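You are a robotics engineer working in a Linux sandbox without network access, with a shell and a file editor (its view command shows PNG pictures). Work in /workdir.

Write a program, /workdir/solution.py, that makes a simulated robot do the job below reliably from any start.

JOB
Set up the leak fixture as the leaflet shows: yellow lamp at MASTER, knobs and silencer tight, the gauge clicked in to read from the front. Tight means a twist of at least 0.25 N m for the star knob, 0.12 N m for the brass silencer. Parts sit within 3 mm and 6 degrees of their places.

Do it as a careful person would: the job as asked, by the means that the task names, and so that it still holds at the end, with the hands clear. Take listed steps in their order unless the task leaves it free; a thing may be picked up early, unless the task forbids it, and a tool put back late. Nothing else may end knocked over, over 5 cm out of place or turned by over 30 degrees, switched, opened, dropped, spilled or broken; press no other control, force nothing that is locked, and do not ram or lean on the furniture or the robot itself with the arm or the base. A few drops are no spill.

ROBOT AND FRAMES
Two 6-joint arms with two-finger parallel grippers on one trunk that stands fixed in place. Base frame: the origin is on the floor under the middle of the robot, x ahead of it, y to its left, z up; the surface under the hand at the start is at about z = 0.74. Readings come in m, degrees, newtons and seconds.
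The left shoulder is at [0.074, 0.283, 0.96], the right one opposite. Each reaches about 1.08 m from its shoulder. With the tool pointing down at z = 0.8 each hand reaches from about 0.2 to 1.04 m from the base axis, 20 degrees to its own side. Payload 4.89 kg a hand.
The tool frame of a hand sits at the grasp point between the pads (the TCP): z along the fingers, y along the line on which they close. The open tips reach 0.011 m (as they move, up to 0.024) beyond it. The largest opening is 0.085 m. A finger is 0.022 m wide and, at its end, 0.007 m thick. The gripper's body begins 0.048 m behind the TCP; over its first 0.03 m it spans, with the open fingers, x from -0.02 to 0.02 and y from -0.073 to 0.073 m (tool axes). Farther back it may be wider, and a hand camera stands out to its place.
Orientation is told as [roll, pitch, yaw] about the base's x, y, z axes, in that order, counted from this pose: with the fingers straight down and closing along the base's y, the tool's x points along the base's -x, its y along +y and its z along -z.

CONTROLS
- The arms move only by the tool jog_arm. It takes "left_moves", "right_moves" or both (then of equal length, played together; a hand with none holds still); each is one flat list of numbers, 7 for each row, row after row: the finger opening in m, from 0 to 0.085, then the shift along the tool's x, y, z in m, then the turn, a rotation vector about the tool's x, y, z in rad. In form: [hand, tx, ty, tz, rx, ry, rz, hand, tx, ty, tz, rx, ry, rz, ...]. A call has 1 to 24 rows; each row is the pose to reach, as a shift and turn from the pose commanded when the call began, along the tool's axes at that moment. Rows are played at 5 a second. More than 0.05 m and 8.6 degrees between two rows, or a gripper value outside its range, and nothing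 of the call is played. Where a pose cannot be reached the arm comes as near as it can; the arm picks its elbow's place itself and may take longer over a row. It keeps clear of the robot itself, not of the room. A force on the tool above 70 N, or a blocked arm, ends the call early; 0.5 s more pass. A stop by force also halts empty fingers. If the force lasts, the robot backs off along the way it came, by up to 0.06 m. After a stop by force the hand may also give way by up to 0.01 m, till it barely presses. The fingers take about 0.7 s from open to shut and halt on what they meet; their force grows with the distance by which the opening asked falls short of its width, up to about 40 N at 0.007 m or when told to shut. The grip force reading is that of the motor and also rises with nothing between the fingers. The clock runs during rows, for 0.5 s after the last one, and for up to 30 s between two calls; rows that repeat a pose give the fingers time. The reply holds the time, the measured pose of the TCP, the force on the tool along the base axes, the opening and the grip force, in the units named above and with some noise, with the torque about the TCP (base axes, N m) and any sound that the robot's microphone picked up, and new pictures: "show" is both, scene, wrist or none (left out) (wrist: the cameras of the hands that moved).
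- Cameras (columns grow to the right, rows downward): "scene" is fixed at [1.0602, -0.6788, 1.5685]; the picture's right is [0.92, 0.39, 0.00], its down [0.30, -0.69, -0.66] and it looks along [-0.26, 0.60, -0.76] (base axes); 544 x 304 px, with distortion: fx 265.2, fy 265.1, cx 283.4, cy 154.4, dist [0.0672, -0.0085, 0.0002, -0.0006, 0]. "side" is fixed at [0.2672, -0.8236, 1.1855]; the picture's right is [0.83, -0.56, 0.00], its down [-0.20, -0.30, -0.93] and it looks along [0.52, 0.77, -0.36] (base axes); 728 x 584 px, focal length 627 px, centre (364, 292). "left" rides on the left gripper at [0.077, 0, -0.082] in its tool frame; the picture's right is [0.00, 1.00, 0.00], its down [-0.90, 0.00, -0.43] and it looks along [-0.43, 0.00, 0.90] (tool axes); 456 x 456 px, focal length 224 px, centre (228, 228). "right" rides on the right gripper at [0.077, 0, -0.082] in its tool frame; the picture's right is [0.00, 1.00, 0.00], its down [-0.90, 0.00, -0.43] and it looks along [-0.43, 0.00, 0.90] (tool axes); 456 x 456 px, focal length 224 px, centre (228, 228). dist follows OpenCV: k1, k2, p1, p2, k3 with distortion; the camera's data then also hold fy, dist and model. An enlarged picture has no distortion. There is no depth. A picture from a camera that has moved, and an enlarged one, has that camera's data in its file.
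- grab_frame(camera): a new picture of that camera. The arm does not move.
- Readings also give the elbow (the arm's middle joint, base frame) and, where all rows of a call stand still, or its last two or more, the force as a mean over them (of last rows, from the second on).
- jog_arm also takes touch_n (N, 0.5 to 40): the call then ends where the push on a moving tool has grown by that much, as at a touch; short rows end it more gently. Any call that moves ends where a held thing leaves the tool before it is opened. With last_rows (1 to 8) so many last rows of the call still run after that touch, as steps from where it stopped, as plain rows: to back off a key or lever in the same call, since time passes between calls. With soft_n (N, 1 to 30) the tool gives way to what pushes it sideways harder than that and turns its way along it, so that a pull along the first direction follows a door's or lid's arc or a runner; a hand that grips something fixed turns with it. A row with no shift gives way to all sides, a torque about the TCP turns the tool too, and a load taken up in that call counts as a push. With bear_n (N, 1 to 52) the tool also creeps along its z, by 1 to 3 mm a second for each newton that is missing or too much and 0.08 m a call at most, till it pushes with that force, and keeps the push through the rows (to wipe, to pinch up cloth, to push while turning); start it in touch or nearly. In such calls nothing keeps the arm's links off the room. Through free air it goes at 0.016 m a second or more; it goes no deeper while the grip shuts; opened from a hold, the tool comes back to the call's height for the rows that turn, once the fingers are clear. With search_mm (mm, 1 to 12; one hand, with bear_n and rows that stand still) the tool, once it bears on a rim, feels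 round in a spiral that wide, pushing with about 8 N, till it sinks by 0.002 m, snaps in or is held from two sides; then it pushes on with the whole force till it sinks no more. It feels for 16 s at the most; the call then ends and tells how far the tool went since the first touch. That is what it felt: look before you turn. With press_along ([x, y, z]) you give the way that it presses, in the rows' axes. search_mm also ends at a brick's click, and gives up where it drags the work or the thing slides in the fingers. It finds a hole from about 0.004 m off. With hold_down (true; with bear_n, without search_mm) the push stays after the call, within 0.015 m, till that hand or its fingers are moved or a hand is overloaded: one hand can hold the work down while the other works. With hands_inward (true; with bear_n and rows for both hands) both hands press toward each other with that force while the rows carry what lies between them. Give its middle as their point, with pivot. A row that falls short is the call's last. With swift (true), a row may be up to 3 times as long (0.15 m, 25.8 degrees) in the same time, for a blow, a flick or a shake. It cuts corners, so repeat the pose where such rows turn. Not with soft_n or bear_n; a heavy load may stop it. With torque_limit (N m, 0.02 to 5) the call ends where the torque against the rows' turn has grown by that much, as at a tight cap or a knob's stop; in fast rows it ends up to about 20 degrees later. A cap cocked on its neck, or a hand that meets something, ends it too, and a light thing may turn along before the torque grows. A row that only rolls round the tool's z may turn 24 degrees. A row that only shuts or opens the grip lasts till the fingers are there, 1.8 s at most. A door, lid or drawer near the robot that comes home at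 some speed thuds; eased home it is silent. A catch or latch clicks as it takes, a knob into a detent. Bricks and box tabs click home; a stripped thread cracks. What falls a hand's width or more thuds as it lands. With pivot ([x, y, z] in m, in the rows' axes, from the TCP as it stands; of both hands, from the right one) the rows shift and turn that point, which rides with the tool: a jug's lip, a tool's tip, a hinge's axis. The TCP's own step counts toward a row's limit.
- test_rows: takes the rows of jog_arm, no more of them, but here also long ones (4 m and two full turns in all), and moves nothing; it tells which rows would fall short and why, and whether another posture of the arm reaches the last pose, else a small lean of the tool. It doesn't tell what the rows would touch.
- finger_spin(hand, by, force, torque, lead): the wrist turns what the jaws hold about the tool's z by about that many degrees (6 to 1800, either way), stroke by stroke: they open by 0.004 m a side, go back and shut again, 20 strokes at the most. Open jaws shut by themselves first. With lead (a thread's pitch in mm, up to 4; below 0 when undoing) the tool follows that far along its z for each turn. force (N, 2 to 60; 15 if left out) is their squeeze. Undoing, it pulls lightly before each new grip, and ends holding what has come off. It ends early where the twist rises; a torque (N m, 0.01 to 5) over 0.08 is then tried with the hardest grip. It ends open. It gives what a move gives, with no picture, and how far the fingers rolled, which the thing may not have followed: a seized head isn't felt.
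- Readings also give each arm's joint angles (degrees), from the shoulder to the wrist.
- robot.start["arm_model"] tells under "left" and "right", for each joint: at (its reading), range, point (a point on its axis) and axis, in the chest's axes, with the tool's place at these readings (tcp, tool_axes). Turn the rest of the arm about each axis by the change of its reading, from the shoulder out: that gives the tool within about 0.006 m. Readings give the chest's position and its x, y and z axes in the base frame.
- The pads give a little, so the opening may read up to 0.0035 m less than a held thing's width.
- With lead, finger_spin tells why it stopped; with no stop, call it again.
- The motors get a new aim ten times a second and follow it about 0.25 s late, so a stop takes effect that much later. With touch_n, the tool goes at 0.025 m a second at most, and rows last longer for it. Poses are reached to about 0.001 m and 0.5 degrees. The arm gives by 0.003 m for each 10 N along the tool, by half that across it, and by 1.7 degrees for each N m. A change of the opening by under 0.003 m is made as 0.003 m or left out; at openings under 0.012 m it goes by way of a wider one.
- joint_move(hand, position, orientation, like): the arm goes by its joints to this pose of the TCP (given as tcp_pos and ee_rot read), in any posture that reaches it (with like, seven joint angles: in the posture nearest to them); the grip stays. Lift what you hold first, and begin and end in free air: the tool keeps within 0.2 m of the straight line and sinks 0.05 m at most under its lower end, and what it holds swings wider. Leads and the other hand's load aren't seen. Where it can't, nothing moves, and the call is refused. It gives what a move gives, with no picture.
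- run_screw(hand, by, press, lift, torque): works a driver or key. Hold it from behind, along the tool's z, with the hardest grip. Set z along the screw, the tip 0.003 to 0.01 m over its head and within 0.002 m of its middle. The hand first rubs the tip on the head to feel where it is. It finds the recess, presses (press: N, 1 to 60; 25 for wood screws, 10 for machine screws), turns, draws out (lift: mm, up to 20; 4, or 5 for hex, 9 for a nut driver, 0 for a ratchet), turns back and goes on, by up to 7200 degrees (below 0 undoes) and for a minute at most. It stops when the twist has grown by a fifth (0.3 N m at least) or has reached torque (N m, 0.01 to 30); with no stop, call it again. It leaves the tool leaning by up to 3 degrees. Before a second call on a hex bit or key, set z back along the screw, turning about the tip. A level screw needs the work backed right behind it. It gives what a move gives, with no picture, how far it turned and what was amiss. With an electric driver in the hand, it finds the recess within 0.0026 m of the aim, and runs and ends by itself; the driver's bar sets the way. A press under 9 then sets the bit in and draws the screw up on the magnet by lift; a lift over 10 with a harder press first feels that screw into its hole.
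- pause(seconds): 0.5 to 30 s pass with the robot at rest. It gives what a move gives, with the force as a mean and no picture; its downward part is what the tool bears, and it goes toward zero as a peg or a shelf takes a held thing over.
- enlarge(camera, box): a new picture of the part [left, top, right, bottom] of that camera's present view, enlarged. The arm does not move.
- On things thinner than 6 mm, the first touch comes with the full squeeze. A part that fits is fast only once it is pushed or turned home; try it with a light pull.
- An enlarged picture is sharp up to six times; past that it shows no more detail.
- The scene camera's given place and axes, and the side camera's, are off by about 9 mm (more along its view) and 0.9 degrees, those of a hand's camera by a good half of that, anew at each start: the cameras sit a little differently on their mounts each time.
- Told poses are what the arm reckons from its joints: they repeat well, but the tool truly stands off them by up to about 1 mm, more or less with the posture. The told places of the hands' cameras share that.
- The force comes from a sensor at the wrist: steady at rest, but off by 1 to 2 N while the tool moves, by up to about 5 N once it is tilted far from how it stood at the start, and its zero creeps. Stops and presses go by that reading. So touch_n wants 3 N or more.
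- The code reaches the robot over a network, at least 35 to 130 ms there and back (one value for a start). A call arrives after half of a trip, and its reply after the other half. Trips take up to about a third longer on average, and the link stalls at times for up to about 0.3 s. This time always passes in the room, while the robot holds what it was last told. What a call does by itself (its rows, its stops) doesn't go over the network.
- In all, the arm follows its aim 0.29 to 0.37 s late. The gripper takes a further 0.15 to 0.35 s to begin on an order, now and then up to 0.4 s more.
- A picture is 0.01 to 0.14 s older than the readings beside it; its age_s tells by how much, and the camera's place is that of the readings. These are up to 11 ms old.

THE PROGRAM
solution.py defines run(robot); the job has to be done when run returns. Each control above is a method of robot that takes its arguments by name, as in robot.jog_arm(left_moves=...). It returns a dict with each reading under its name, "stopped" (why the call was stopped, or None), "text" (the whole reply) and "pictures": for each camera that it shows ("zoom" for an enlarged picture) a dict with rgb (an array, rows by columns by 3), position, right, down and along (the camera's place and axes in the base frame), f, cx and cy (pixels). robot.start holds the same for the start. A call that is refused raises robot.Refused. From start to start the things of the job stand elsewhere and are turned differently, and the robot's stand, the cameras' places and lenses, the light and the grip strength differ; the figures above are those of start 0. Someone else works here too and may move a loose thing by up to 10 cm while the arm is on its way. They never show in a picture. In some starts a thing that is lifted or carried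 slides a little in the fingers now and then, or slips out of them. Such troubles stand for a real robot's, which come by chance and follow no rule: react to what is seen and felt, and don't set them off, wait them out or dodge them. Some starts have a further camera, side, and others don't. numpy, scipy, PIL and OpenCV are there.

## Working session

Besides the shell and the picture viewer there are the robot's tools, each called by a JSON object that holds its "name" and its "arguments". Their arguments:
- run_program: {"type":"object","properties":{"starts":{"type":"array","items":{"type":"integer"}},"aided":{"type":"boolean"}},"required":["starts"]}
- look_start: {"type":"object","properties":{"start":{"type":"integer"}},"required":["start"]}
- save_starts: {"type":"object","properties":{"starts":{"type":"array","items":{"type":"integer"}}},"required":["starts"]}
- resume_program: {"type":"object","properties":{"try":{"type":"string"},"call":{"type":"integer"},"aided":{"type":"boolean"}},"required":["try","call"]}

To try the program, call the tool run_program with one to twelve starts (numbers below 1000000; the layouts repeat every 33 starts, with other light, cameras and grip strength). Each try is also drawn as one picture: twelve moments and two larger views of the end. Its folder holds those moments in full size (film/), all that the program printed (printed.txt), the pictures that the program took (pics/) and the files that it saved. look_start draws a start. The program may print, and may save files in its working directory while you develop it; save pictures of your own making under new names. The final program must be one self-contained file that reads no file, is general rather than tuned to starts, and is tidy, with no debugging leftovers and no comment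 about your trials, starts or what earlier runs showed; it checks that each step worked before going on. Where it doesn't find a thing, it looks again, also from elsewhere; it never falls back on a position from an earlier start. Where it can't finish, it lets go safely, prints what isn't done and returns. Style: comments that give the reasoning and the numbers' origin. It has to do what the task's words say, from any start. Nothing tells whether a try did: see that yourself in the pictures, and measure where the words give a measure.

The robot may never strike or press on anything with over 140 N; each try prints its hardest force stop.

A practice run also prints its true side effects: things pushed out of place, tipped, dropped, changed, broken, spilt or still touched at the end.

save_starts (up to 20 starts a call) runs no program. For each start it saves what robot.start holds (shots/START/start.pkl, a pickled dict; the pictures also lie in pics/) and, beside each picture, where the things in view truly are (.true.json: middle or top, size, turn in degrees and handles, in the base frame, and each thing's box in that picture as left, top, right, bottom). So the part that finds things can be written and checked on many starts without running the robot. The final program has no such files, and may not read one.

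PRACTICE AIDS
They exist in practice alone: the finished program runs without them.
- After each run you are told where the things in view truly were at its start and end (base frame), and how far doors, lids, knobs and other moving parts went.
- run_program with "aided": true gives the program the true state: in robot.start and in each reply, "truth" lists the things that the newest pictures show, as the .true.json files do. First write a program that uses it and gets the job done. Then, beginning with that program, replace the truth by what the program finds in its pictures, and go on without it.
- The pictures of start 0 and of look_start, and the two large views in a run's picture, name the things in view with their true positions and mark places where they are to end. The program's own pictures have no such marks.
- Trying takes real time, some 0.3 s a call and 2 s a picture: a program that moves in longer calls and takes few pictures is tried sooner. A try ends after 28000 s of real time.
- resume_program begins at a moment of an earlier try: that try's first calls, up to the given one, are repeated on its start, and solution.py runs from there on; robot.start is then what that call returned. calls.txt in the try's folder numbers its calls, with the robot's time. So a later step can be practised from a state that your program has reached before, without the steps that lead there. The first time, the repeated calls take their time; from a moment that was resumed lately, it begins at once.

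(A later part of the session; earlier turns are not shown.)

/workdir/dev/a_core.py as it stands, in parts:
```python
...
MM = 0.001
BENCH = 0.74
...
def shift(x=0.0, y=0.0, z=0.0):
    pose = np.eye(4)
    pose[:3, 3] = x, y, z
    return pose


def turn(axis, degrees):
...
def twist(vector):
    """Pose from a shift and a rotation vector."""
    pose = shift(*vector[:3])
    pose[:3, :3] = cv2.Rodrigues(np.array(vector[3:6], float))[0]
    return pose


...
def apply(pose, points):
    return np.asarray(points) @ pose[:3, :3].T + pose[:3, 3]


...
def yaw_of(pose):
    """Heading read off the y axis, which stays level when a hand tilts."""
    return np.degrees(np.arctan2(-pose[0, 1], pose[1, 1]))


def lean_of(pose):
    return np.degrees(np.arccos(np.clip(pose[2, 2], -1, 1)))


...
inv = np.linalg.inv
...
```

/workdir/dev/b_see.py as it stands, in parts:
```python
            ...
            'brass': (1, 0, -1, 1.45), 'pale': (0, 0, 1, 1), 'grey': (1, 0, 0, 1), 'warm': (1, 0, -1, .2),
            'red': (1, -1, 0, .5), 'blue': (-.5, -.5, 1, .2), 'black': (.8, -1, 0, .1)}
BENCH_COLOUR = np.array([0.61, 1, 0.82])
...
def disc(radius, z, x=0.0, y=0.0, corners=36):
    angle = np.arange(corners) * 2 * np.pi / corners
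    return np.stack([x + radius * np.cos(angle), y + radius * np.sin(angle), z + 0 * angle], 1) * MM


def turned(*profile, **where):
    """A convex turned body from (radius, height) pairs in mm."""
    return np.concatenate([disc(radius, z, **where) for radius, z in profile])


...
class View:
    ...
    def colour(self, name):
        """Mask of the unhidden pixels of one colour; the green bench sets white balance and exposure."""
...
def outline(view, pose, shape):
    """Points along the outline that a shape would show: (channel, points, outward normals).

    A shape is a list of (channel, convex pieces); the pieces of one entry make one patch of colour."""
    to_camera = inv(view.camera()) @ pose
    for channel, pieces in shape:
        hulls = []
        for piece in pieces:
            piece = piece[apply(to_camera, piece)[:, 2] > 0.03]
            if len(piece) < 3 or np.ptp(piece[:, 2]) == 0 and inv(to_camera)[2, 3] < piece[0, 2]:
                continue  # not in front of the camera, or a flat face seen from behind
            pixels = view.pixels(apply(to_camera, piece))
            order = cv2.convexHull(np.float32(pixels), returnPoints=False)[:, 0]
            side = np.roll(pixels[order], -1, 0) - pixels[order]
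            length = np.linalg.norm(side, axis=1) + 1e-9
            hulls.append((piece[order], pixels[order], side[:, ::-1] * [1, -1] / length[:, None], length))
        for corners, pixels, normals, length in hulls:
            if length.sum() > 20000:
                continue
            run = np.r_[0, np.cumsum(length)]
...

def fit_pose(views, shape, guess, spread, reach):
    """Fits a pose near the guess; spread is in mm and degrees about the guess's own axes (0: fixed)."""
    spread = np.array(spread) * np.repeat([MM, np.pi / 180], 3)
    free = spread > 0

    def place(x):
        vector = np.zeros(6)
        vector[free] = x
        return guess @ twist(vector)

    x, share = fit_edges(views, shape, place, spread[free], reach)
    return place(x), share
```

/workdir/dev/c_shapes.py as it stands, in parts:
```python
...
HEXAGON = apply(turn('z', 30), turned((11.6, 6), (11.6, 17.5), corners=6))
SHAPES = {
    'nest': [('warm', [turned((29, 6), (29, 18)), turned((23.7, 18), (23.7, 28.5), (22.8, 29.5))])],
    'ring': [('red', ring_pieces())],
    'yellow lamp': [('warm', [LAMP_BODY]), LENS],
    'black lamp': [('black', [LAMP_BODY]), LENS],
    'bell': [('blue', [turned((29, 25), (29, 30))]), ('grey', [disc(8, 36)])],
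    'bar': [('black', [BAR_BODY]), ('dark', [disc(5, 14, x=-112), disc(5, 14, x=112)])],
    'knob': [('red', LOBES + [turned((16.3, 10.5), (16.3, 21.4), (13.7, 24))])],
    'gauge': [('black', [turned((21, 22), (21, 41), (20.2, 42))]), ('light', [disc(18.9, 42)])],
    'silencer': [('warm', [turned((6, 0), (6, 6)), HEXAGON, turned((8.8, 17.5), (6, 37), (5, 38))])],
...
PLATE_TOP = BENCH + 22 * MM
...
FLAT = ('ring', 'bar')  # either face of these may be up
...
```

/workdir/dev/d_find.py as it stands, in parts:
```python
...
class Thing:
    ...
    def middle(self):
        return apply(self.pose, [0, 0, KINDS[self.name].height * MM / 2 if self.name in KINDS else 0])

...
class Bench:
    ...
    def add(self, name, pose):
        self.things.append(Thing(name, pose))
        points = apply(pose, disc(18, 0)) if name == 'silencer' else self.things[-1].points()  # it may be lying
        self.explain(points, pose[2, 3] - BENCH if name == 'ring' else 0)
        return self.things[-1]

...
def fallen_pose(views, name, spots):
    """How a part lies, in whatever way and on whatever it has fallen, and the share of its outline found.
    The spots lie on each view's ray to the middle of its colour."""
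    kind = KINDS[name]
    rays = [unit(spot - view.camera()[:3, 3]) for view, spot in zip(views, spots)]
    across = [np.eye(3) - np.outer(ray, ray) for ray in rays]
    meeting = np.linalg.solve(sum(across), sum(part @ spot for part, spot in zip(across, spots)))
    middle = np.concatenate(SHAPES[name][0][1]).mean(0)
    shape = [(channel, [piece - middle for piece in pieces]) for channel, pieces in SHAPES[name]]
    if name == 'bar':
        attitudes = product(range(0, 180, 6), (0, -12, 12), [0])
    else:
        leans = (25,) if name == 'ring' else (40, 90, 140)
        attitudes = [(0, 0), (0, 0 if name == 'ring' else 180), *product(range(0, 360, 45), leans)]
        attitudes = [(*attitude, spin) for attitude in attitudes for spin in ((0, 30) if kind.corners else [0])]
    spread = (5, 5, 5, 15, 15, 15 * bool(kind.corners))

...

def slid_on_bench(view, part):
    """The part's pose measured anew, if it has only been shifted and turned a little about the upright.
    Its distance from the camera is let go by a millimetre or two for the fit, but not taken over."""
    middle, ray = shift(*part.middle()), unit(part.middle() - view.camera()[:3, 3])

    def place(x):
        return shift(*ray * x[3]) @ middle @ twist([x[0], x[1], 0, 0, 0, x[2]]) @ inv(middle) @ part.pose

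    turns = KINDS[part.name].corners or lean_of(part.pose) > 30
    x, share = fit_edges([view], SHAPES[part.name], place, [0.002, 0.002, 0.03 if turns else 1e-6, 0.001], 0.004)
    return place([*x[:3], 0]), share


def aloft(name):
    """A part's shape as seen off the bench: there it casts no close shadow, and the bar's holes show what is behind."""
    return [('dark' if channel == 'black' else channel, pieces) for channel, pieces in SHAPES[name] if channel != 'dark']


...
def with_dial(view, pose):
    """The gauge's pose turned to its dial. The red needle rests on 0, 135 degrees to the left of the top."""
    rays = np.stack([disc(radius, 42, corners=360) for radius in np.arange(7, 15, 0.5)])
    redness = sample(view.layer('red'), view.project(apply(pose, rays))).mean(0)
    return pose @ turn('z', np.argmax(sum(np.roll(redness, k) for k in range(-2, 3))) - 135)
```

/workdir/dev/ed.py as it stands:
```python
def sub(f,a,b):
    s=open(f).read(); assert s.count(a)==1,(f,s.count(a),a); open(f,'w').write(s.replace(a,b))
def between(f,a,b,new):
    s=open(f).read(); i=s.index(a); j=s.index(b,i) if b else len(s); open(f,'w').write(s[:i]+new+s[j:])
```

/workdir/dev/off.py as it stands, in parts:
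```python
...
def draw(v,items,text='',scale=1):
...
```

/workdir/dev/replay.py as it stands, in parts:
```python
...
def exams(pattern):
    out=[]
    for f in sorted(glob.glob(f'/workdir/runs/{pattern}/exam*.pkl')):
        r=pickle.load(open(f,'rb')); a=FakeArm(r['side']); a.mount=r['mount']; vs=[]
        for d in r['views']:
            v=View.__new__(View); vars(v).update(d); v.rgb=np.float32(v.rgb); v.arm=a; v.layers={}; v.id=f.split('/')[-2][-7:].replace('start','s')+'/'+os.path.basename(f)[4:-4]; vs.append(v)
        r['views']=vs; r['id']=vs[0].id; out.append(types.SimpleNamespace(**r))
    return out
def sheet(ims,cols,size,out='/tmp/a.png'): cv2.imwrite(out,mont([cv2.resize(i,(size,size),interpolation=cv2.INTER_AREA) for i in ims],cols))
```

View /tmp/a.png

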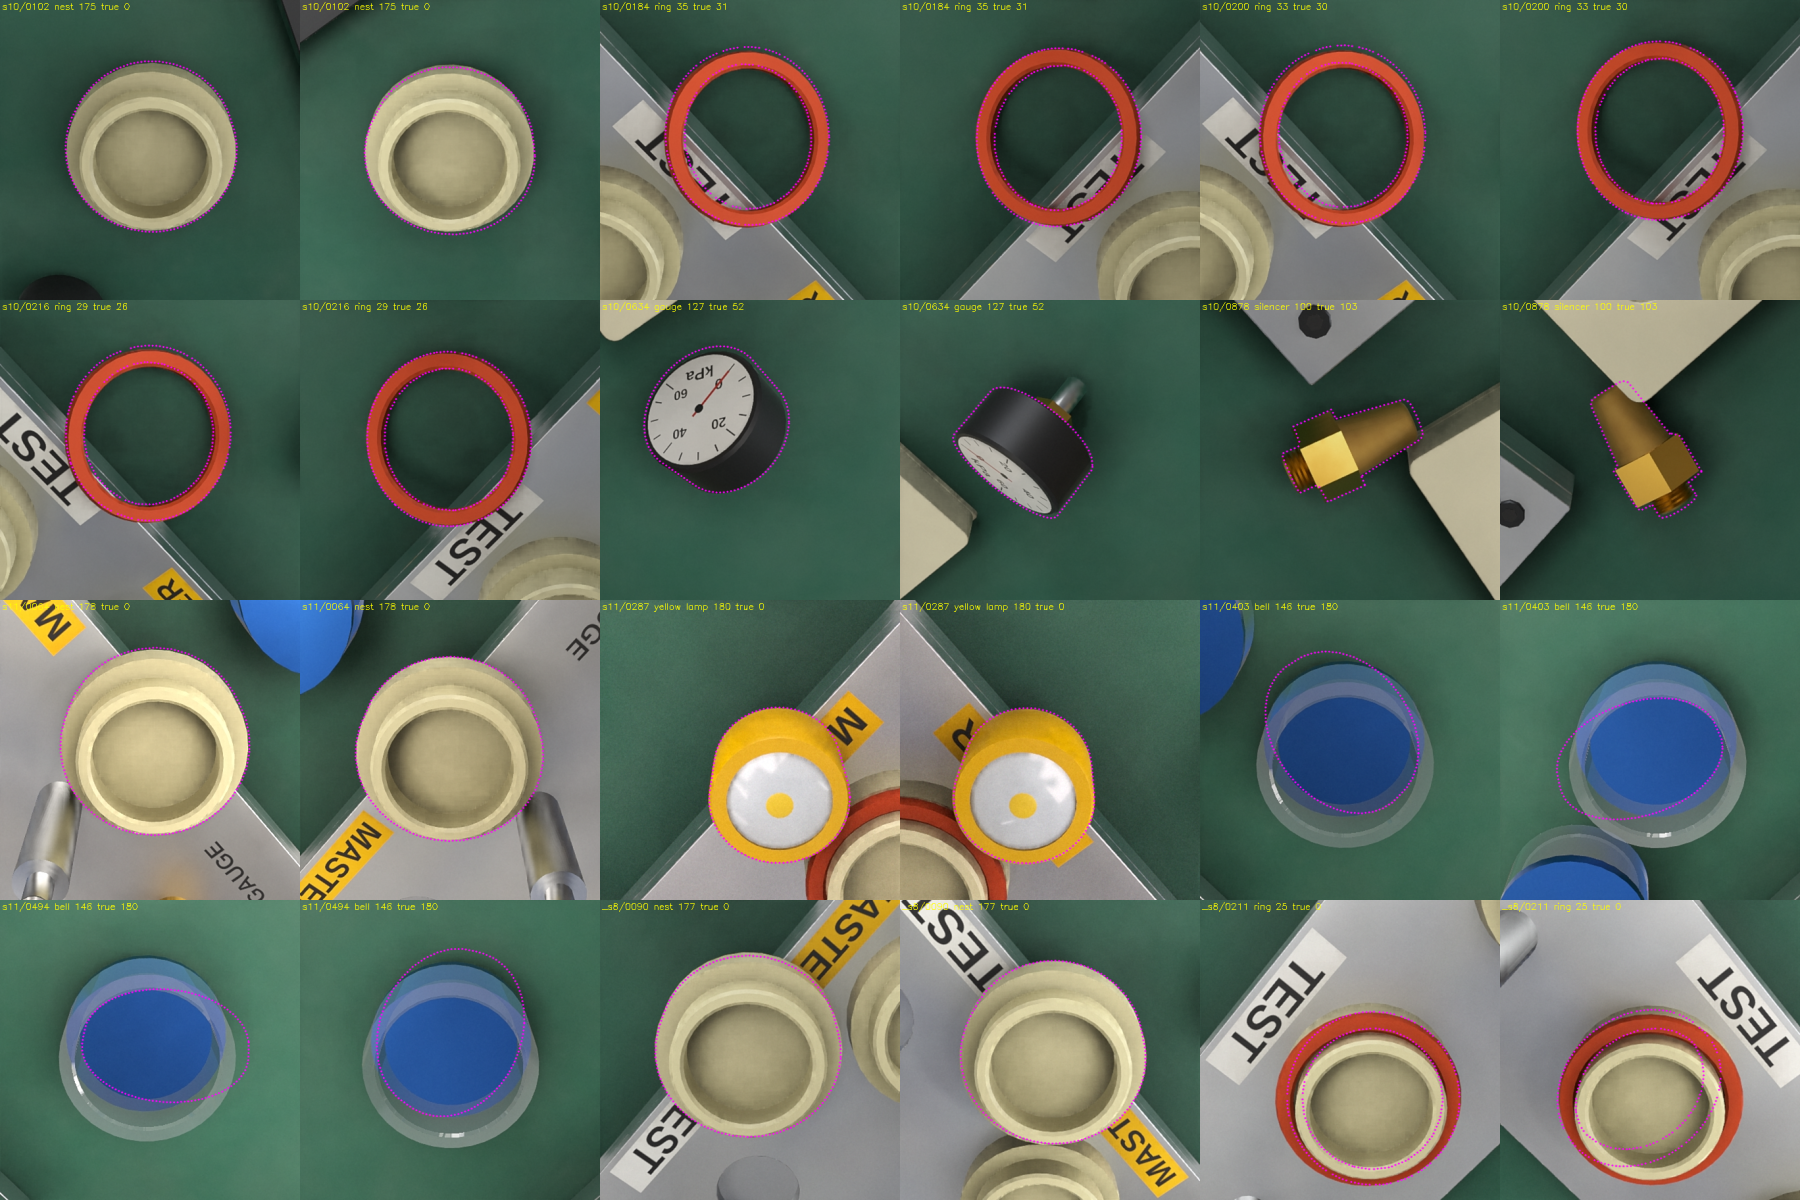

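```bash
cd /workdir; grep -n "moved\|silencer" runs/021_start10/printed.txt | head -12 | cut -c1-150; grep -A12 "===== gauge" runs/021_start10/printed.txt | cut -c1-170; grep -h -B1 -A2 "not where it was seen" runs/02[01]*/printed.txt | cut -c1-150; cd dev; cat > t24.py <<'E'
from replay import *
ims=[]; seen=set()
for r in exams('021*'):
    t=r.truth
    if not t: continue
    key=(r.name,t['tilt']//20)
    err=np.linalg.norm(Thing(r.name,r.pose).middle()-t['centre']); dl=abs(lean_of(r.pose)-t['tilt'])
    if key in seen or err>0.02 or t['tilt']<40 or r.name=='silencer': continue
    seen.add(key)
    for v in r.views: ims.append(draw(v,[(r.pose,SHAPES[r.name])],f"{r.name} {lean_of(r.pose):.0f} true {t['tilt']}"))
print(len(ims)); sheet(ims[:24],6,300)
E
python3 t24.py
```

```text
16:[61.3] found silencer [0.914 0.328 0.754] 1.10 
25:[101.4] moved nest [0.8022 0.2204 0.74  ] [0.75  0.276 0.74 ] 0.01 1.05 
72:[321.2] moved ring [0.859  0.0131 0.74  ] [0.83  0.012 0.752] -0.00 1.10 
119:[519.4] moved ring [0.7158 0.0122 0.74  ] [ 0.658 -0.018  0.752] 0.07 1.04 
182:[798.4] moved bell [0.8234 0.0947 0.74  ] [0.794 0.11  0.74 ] 0.34 1.04 
210:[907.5] moved bar [0.8614 0.0572 0.74  ] [0.774 0.08  0.74 ] 0.00 1.04 
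235:[1025.0] moved knob [0.7984 0.1358 0.74  ] [0.742 0.096 0.74 ] 0.00 1.03 
265:[1149.5] moved silencer [0.914 0.328 0.754] [0.942 0.286 0.754] 0.04 1.10 
324:[1488.9] ===== silencer -175 
326:[1491.7] inspect silencer [0.942 0.286 0.754] [0.9475 0.2865 0.754 ] 0.35 0.00 0.23 | truth-believed [  4.   2. -23.] yaw 68.0 tilt 103
327:[1496.3] hunt silencer [0.942 0.286 0.765] [0.942 0.29  0.765] 
328:[1505.2] examine silencer [0.9 0.3 0.8] 164.88 101.93 0.74 [array([0.944, 0.286, 0.765]), array([0.946, 0.292, 0.765])] | truth-believed [ 0.7 -0.
[1104.1] ===== gauge 175 
STATE 11 call 605
[1116.8] inspect gauge [0.926 0.39  0.746] [0.9226 0.3912 0.746 ] 63.00 0.00 0.91 | truth-believed [-4. -1.  0.] yaw -27.0 tilt 0
[1116.8] leg 6.40 left -3.00 0.00 False 
[1121.8] hover gauge [ 0.2 -1.8  0. ] 0.00 0.83 | truth-believed [-0.6 -2.2  0. ] yaw -27.0 tilt 0
DROPPED at [0.905 0.299 0.85 ] 0.53
gauge: dropped on purpose
[1139.1] holds 0.00 42.00 31.00 
[1149.5] moved silencer [0.914 0.328 0.754] [0.942 0.286 0.754] 0.04 1.10 
[1149.5] inspect gauge [0.9045 0.2993 0.74  ] [0.908  0.2983 0.746 ] 58.00 0.00 0.10 | truth-believed [ 38.5 165.7  -6. ] yaw -20.0 tilt 52
[1154.7] hunt gauge [0.9045 0.2993 0.765 ] [0.938 0.474 0.765] 
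[1163.5] examine gauge [0.9 0.4 0.8] -56.20 127.15 0.43 [array([0.94 , 0.472, 0.765]), array([0.948, 0.462, 0.765])] | truth-believed [  3.7  16.  -17.4] yaw -20.0 tilt 5
[1163.5] hunt gauge [0.9045 0.2993 0.765 ] None 
[79.8] hover nest [-0.8  0.1  0. ] 0.00 0.08 | truth-believed [83.9 38.6  0.2] yaw -151.0 tilt 0
nest: it is not where it was seen
[85.6] moved nest [0.6391 0.2954 0.74  ] [0.722 0.334 0.74 ] -0.00 1.04 
[88.5] inspect nest [0.722 0.334 0.74 ] [0.7228 0.3337 0.74  ] -0.00 0.00 1.00 | truth-believed [ 1.  -0.   0.2] yaw -151.0 tilt 0
--
[505.9] hover yellow lamp [-0.9 -0.3  0. ] -0.00 0.05 | truth-believed [-90.9  -8.6   0. ] yaw 8.0 tilt 0
yellow lamp: it is not where it was seen
[511.5] moved yellow lamp [ 0.7579 -0.2264  0.74  ] [ 0.668 -0.236  0.74 ] 0.00 1.15 
[514.4] inspect yellow lamp [ 0.668 -0.236  0.74 ] [ 0.6672 -0.2356  0.74  ] -0.00 0.00 1.00 | truth-believed [-1.  1.  0.] yaw 8.0 tilt 0
--
[464.5] hover ring [-2.5  0.5  0. ] -0.00 0.30 | truth-believed [ 1.  -0.5 -2.1] yaw -88.0 tilt 0
ring: it is not where it was seen
[471.1] inspect ring [ 0.6099 -0.4115  0.7536] [ 0.6101 -0.4107  0.752 ] -0.00 0.00 0.85 | truth-believed [ 1.  -0.5 -2.1] yaw -88.0 tilt 0
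[471.1] leg 10.24 right 24.00 30.00 False 
--
[999.9] hover bell [0. 0. 0.] 0.00 0.00 | truth-believed [ 65.9 -48.7   0. ] yaw 95.0 tilt 0
bell: it is not where it was seen
[1005.6] moved bell [0.6881 0.4087 0.74  ] [0.756 0.36  0.74 ] 0.00 1.04 
[1008.3] inspect bell [0.756 0.36  0.74 ] [0.7544 0.3603 0.74  ] -0.00 0.00 0.89 | truth-believed [-2. -0.  0.] yaw 95.0 tilt 0
16
```

View /tmp/a.png

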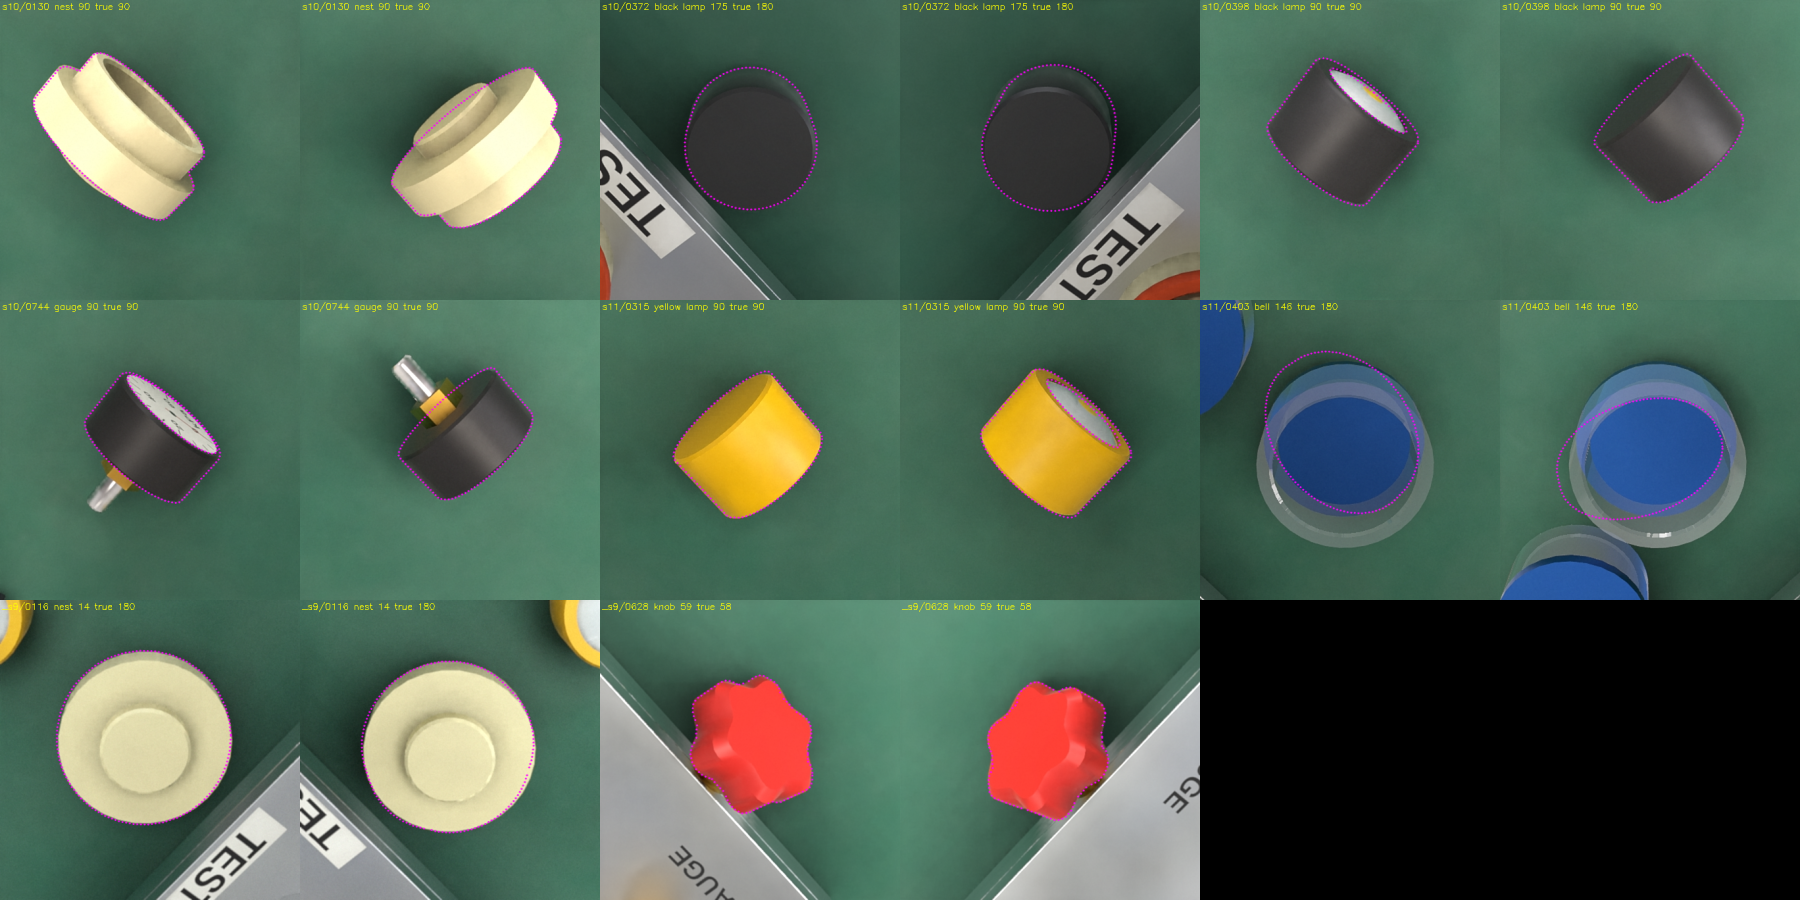

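```bash
cd /workdir/dev; python3 - <<'E'
from ed import *
f='b_see.py'
sub(f,'''            piece = piece[apply(to_camera, piece)[:, 2] > 0.03]
            if len(piece) < 3 or np.ptp(piece[:, 2]) == 0 and inv(to_camera)[2, 3] < piece[0, 2]:
                continue  # not in front of the camera, or a flat face seen from behind
''','''            piece = piece[apply(to_camera, piece)[:, 2] > 0.03]
            if len(piece) < 3 or np.ptp(piece[:, 2]) == 0 and (inv(to_camera)[2, 3] < piece[0, 2]) != (piece[0, 2] < 0):
                continue  # not in front of the camera, or a flat face seen from behind
''')
sub(f,'''the pieces of one entry make one patch of colour."""''','''the pieces of one entry make one patch of colour.
    A flat piece faces up, or down if it lies below 0."""''')
sub(f,'''def fit_pose(views, shape, guess, spread, reach):
    """Fits a pose near the guess; spread is in mm and degrees about the guess's own axes (0: fixed)."""''','''def fit_pose(views, shape, guess, spread, reach, pivot=np.eye(4)):
    """Fits a pose near the guess; spread is in mm and degrees about the guess's own axes (0: fixed)."""''')
sub(f,"        return guess @ twist(vector)\n","        return guess @ pivot @ twist(vector) @ inv(pivot)\n")
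f='c_shapes.py'
sub(f,"SHAPES = {\n","UNDER = -0.01\nSHAPES = {\n")
sub(f,"turned((23.7, 18), (23.7, 28.5), (22.8, 29.5))])],","turned((23.7, 18), (23.7, 28.5), (22.8, 29.5)), turned((14.6, 0), (14.6, 6))]),\n             ('hollow', [disc(19, 29.5)]), ('light', [disc(14.4, UNDER)])],")
sub(f,"('grey', [disc(8, 36)])],","('grey', [disc(8, 36), disc(29, UNDER)]), ('hollow', [disc(24.5, UNDER)])],")
sub(f,"turned((16.3, 10.5), (16.3, 21.4), (13.7, 24))])],","turned((16.3, 10.5), (16.3, 21.4), (13.7, 24))]), ('green', [disc(9, UNDER)])],")
sub(f,"('light', [disc(18.9, 42)])],","('light', [disc(18.9, 42), disc(3.5, UNDER)])],")
sub('b_see.py',"'black': (.8, -1, 0, .1)}","'black': (.8, -1, 0, .1),\n            'hollow': (-1, 0, 0, 1), 'green': (0, 1, 0, 1)}")
f='d_find.py'
between(f,"    middle = np.concatenate(SHAPES[name][0][1]).mean(0)\n","def slid_on_bench",'''    shape = SHAPES[name]
    middle = shift(z=np.mean([limit(np.concatenate(shape[0][1])[:, 2]) for limit in (np.min, np.max)]))
    if name == 'bar':
        attitudes = product(range(0, 180, 6), (0, -12, 12), [0])
    else:
        leans = (25,) if name == 'ring' else (40, 90, 140)
        attitudes = [(0, 0), (0, 0 if name == 'ring' else 180), *product(range(0, 360, 45), leans)]
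        attitudes = [(*attitude, spin) for attitude in attitudes for spin in ((0, 30) if kind.corners else [0])]

    def fit(guess, reach):
        return fit_pose(views, shape, guess, (5, 5, 5, 15, 15, 15 * bool(kind.corners)), reach, middle)

    def lowest(pose):
        return Thing(name, pose).points()[:, 2].min()

    def rated(pose):
        """Each picture is allowed a millimetre of error of its own. Of two fits that both lie on edges,
        the one that explains more of them is the true one."""
        share = np.mean([fit_pose([view], shape, pose, (1, 1, 1, 0, 0, 0), 0.002)[1] for view in views])
        points = sum(len(points) for view in views for _, points, _ in outline(view, pose, shape))
        return (share - 0.4) * points if lowest(pose) > BENCH - 5 * MM else -np.inf, share, pose

    fits = [fit(shift(*meeting) @ turn('z', yaw) @ turn('y', lean) @ turn('z', spin) @ inv(middle), 0.009)
            for yaw, lean, spin in attitudes]
    poses = [pose for pose, _ in sorted(fits, key=lambda fit: -fit[1] if lowest(fit[0]) > BENCH - 0.02 else 0)[:5]]
    if name not in FLAT:  # an outline hardly tells one end from the other
        poses += [pose @ middle @ turn('x', 180) @ inv(middle) for pose in poses]
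    _, share, pose = max((rated(fit(pose, 0.005)[0]) for pose in poses), key=lambda rating: rating[0])
    for level in (BENCH, PLATE_TOP):  # what it rests on tells its height better than the pictures do
        if abs(level - lowest(pose)) < 4 * MM:
            pose = shift(*sum(rays) * (level - lowest(pose)) / sum(rays)[2]) @ pose
    return (with_dial(views[-1], pose) if name == 'gauge' else pose), share


''')
sub(f,"for channel, pieces in SHAPES[name] if channel != 'dark']","for channel, pieces in SHAPES[name] if channel != 'dark']")
E
cat > t25.py <<'E'
from replay import *
import time, multiprocessing as mp
R=[]; seen=set()
for r in exams('0*'):
    t=r.truth
    if not t: continue
    key=(r.name,tuple(t['centre']),t['tilt'],tuple(np.round(r.spots[0][:2]/0.03)))
    if key not in seen: R.append(r); seen.add(key)
def job(i):
    r=R[i]; t0=time.process_time(); pose,share=fallen_pose(r.views,r.name,r.spots); return pose,share,time.process_time()-t0
with mp.Pool(os.cpu_count()) as p: out=p.map(job,range(len(R)))
ims=[]
for r,(pose,share,dt) in zip(R,out):
    t=r.truth; e=(np.array(t['centre'])-Thing(r.name,pose).middle())*1000; false=np.linalg.norm(np.array(t['centre'])[:2]-r.spots[0][:2])>0.05
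    bad=not false and (abs(e).max()>2.5 or abs(lean_of(pose)-t['tilt'])>8 or share<0.65)
    print(r.id,r.name,'FALSE' if false else '',f'share {share:.2f} lean {lean_of(pose):.0f} true {t["tilt"]}',e,f'{dt:.0f}s','<<<' if bad else '')
    if bad or false and share>0.5: ims+=[draw(v,[(pose,SHAPES[r.name])],f"{r.name} {lean_of(pose):.0f} true {t['tilt']} {share:.2f}") for v in r.views]
if ims: sheet(ims[:24],6,300)
E
nproc; OMP_NUM_THREADS=1 OPENBLAS_NUM_THREADS=1 python3 t25.py
```

```text
2
_s0/0326 silencer  share 0.87 lean 88 true 90 [-0.2  1.   0.1] 4s 
_s0/0352 silencer  share 0.95 lean 86 true 90 [ 0.4  0.4 -1.7] 4s 
s15/0127 ring  share 0.99 lean 13 true 13 [-0.  -0.1 -0.1] 3s 
s15/0525 silencer  share 0.92 lean 90 true 90 [-0.6  1.   0.8] 3s 
s15/0546 silencer  share 0.89 lean 91 true 90 [-0.5  0.6  0.1] 4s 
s15/0573 silencer  share 0.89 lean 84 true 90 [ 0.6  1.1 -1.9] 4s 
_s6/0072 nest  share 0.75 lean 3 true 0 [ 0.2  0.3 -1.5] 3s 
s10/0102 nest  share 0.81 lean 4 true 0 [-0.7 -1.1 -0.7] 3s 
s10/0130 nest  share 0.80 lean 90 true 90 [ 0.1 -0.6 -0. ] 3s 
s10/0184 ring  share 0.81 lean 35 true 31 [ 0.8 -0.1 -1.3] 4s 
s10/0200 ring  share 0.91 lean 33 true 30 [ 0.9 -0.2 -0.6] 3s 
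s10/0216 ring  share 0.90 lean 29 true 26 [ 0.5 -0.6 -2.2] 4s 
s10/0235 ring  share 0.92 lean 3 true 0 [-0.5 -1.2 -1.8] 4s 
s10/0372 black lamp  share 0.76 lean 175 true 180 [-0.3 -0.6  0.6] 2s 
s10/0398 black lamp  share 0.93 lean 90 true 90 [ 0.4 -1.   0.5] 2s 
s10/0634 gauge  share 0.54 lean 131 true 52 [  3.5  14.1 -18.3] 3s <<<
s10/0653 gauge FALSE share 0.23 lean 101 true 52 [293.1 600.2   9.7] 3s 
s10/0659 gauge FALSE share 0.36 lean 81 true 52 [289.5 688.8   8.7] 3s 
s10/0744 gauge  share 0.89 lean 90 true 90 [ 0.4 -0.4  0. ] 3s 
s10/0798 silencer  share 0.77 lean 102 true 103 [-0.1 -0.7 -0.6] 4s 
s11/0064 nest  share 0.91 lean 1 true 0 [ 0.4 -1.1 -0.1] 4s 
s11/0287 yellow lamp  share 0.95 lean 0 true 0 [-1.   0.7 -0.1] 3s 
s11/0315 yellow lamp  share 0.92 lean 90 true 90 [-0.  -0.4  0.5] 3s 
s11/0403 bell  share 0.76 lean 180 true 180 [-0.  -0.3 -0.1] 3s 
s11/0418 bell FALSE share 0.10 lean 145 true 0 [-273.8  364.5   -3.8] 3s 
s11/0494 bell  share 0.76 lean 179 true 180 [ 0.3 -0.2 -0.1] 3s 
s11/0518 bell FALSE share 0.15 lean 103 true 0 [-66.5 254.8  39.4] 3s 
s11/0528 bell FALSE share 0.42 lean 128 true 0 [-166.9  312.2   32. ] 3s 
s11/0536 bell FALSE share 0.34 lean 141 true 0 [-222.8  312.7   41. ] 3s 
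s11/0661 bell FALSE share 0.34 lean 93 true 0 [-118.1  270.5   27.4] 3s 
_s8/0090 nest  share 0.72 lean 2 true 0 [-0.7  0.3 -0.2] 4s 
_s8/0155 ring  share 0.98 lean 13 true 13 [-0.1  0.1  0.3] 4s 
_s8/0174 ring  share 0.98 lean 13 true 13 [0.2 0.6 0.2] 4s 
_s8/0211 ring  share 0.23 lean 19 true 0 [-2.   3.2 24.3] 4s <<<
_s8/0224 ring  share 0.06 lean 19 true 0 [-34.6   1.4  29.3] 4s <<<
_s8/0283 ring  share 0.58 lean 1 true 0 [-0.6 -0.  -0.5] 4s <<<
_s8/0302 ring  share 0.13 lean 24 true 0 [-7.7 -0.9 36.6] 4s <<<
_s8/0350 ring  share 0.13 lean 26 true 0 [-8.8 -1.9 39.3] 4s <<<
_s9/0066 nest  share 0.84 lean 25 true 27 [-1.3 -0.5 -0.2] 4s 
_s9/0116 nest  share 0.93 lean 178 true 180 [ 1.1 -0.7 -0.7] 3s 
_s9/0151 nest  share 0.92 lean 178 true 180 [ 1.1  0.4 -0.7] 3s 
_s9/0177 nest  share 0.76 lean 90 true 90 [ 1.6 -0.2 -0. ] 3s 
_s9/0226 ring  share 0.88 lean 3 true 0 [ 1.  -0.5 -2. ] 4s 
_s9/0292 ring  share 0.86 lean 21 true 21 [ 1.1  0.2 -0.7] 4s 
_s9/0315 ring  share 0.85 lean 20 true 20 [ 1.   0.2 -0.3] 4s 
_s9/0408 black lamp  share 0.84 lean 178 true 180 [ 0.6 -0.5  1.5] 3s 
_s9/0436 black lamp  share 0.91 lean 90 true 90 [ 1.   0.1 -0.5] 2s 
_s9/0628 knob  share 0.92 lean 59 true 58 [-0.8 -1.1  0.7] 6s 
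_s9/0745 silencer  share 0.84 lean 104 true 103 [-0.9 -0.5 -0.6] 4s 
_s9/0771 silencer  share 0.92 lean 87 true 90 [-0.3 -0.6 -0.6] 4s 
_s9/0800 silencer  share 0.88 lean 90 true 90 [ 0.5 -0.6  0.4] 4s 
```

```bash
cd /workdir/dev; python3 - <<'E'
from ed import *
f='d_find.py'
sub(f,'''    for level in (BENCH, PLATE_TOP):  # what it rests on tells its height better than the pictures do
''','''    if lean_of(pose) < 5:
        pose = shift(*(pose @ middle)[:3, 3]) @ turn('z', yaw_of(pose)) @ inv(middle)
    for level in (PLATE_TOP, *(BENCH + level * MM for level in kind.levels)):  # a surer height than the pictures give
''')
sub(f,"if abs(level - lowest(pose)) < 4 * MM:","if abs(level - lowest(pose)) < 3 * MM:")
E
cat > t26.py <<'E'
from replay import *
r=[r for r in exams('021_start10') if r.id.endswith('0634')][0]
pose,share=fallen_pose(r.views,r.name,r.spots); m=shift(z=.032)
p2=pose@m@turn('x',180)@inv(m)
ims=[]
for p in (pose,p2,fit_pose(r.views,SHAPES['gauge'],p2,(5,5,5,15,15,0),.005,m)[0]):
    print(Thing('gauge',p).points()[:,2].min(),[fit_pose([v],SHAPES['gauge'],p,(1,1,1,0,0,0),.002)[1] for v in r.views],[[(c,len(P)) for c,P,_ in outline(v,p,SHAPES['gauge'])] for v in r.views])
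    ims+=[draw(v,[(p,SHAPES['gauge'])]) for v in r.views]
sheet(ims,6,300)
E
python3 t26.py
```

```text
0.7459580581873704 [np.float64(0.4755244755244755), np.float64(0.4959349593495935)] [[('black', 124), ('light', 20)], [('black', 110), ('light', 13)]]
0.7440080498106189 [np.float64(0.36363636363636365), np.float64(0.5082872928176796)] [[('black', 124), ('light', 97)], [('black', 110), ('light', 71)]]
0.7430980292954514 [np.float64(0.7824074074074074), np.float64(0.8457142857142858)] [[('black', 123), ('light', 94)], [('black', 107), ('light', 69)]]
```

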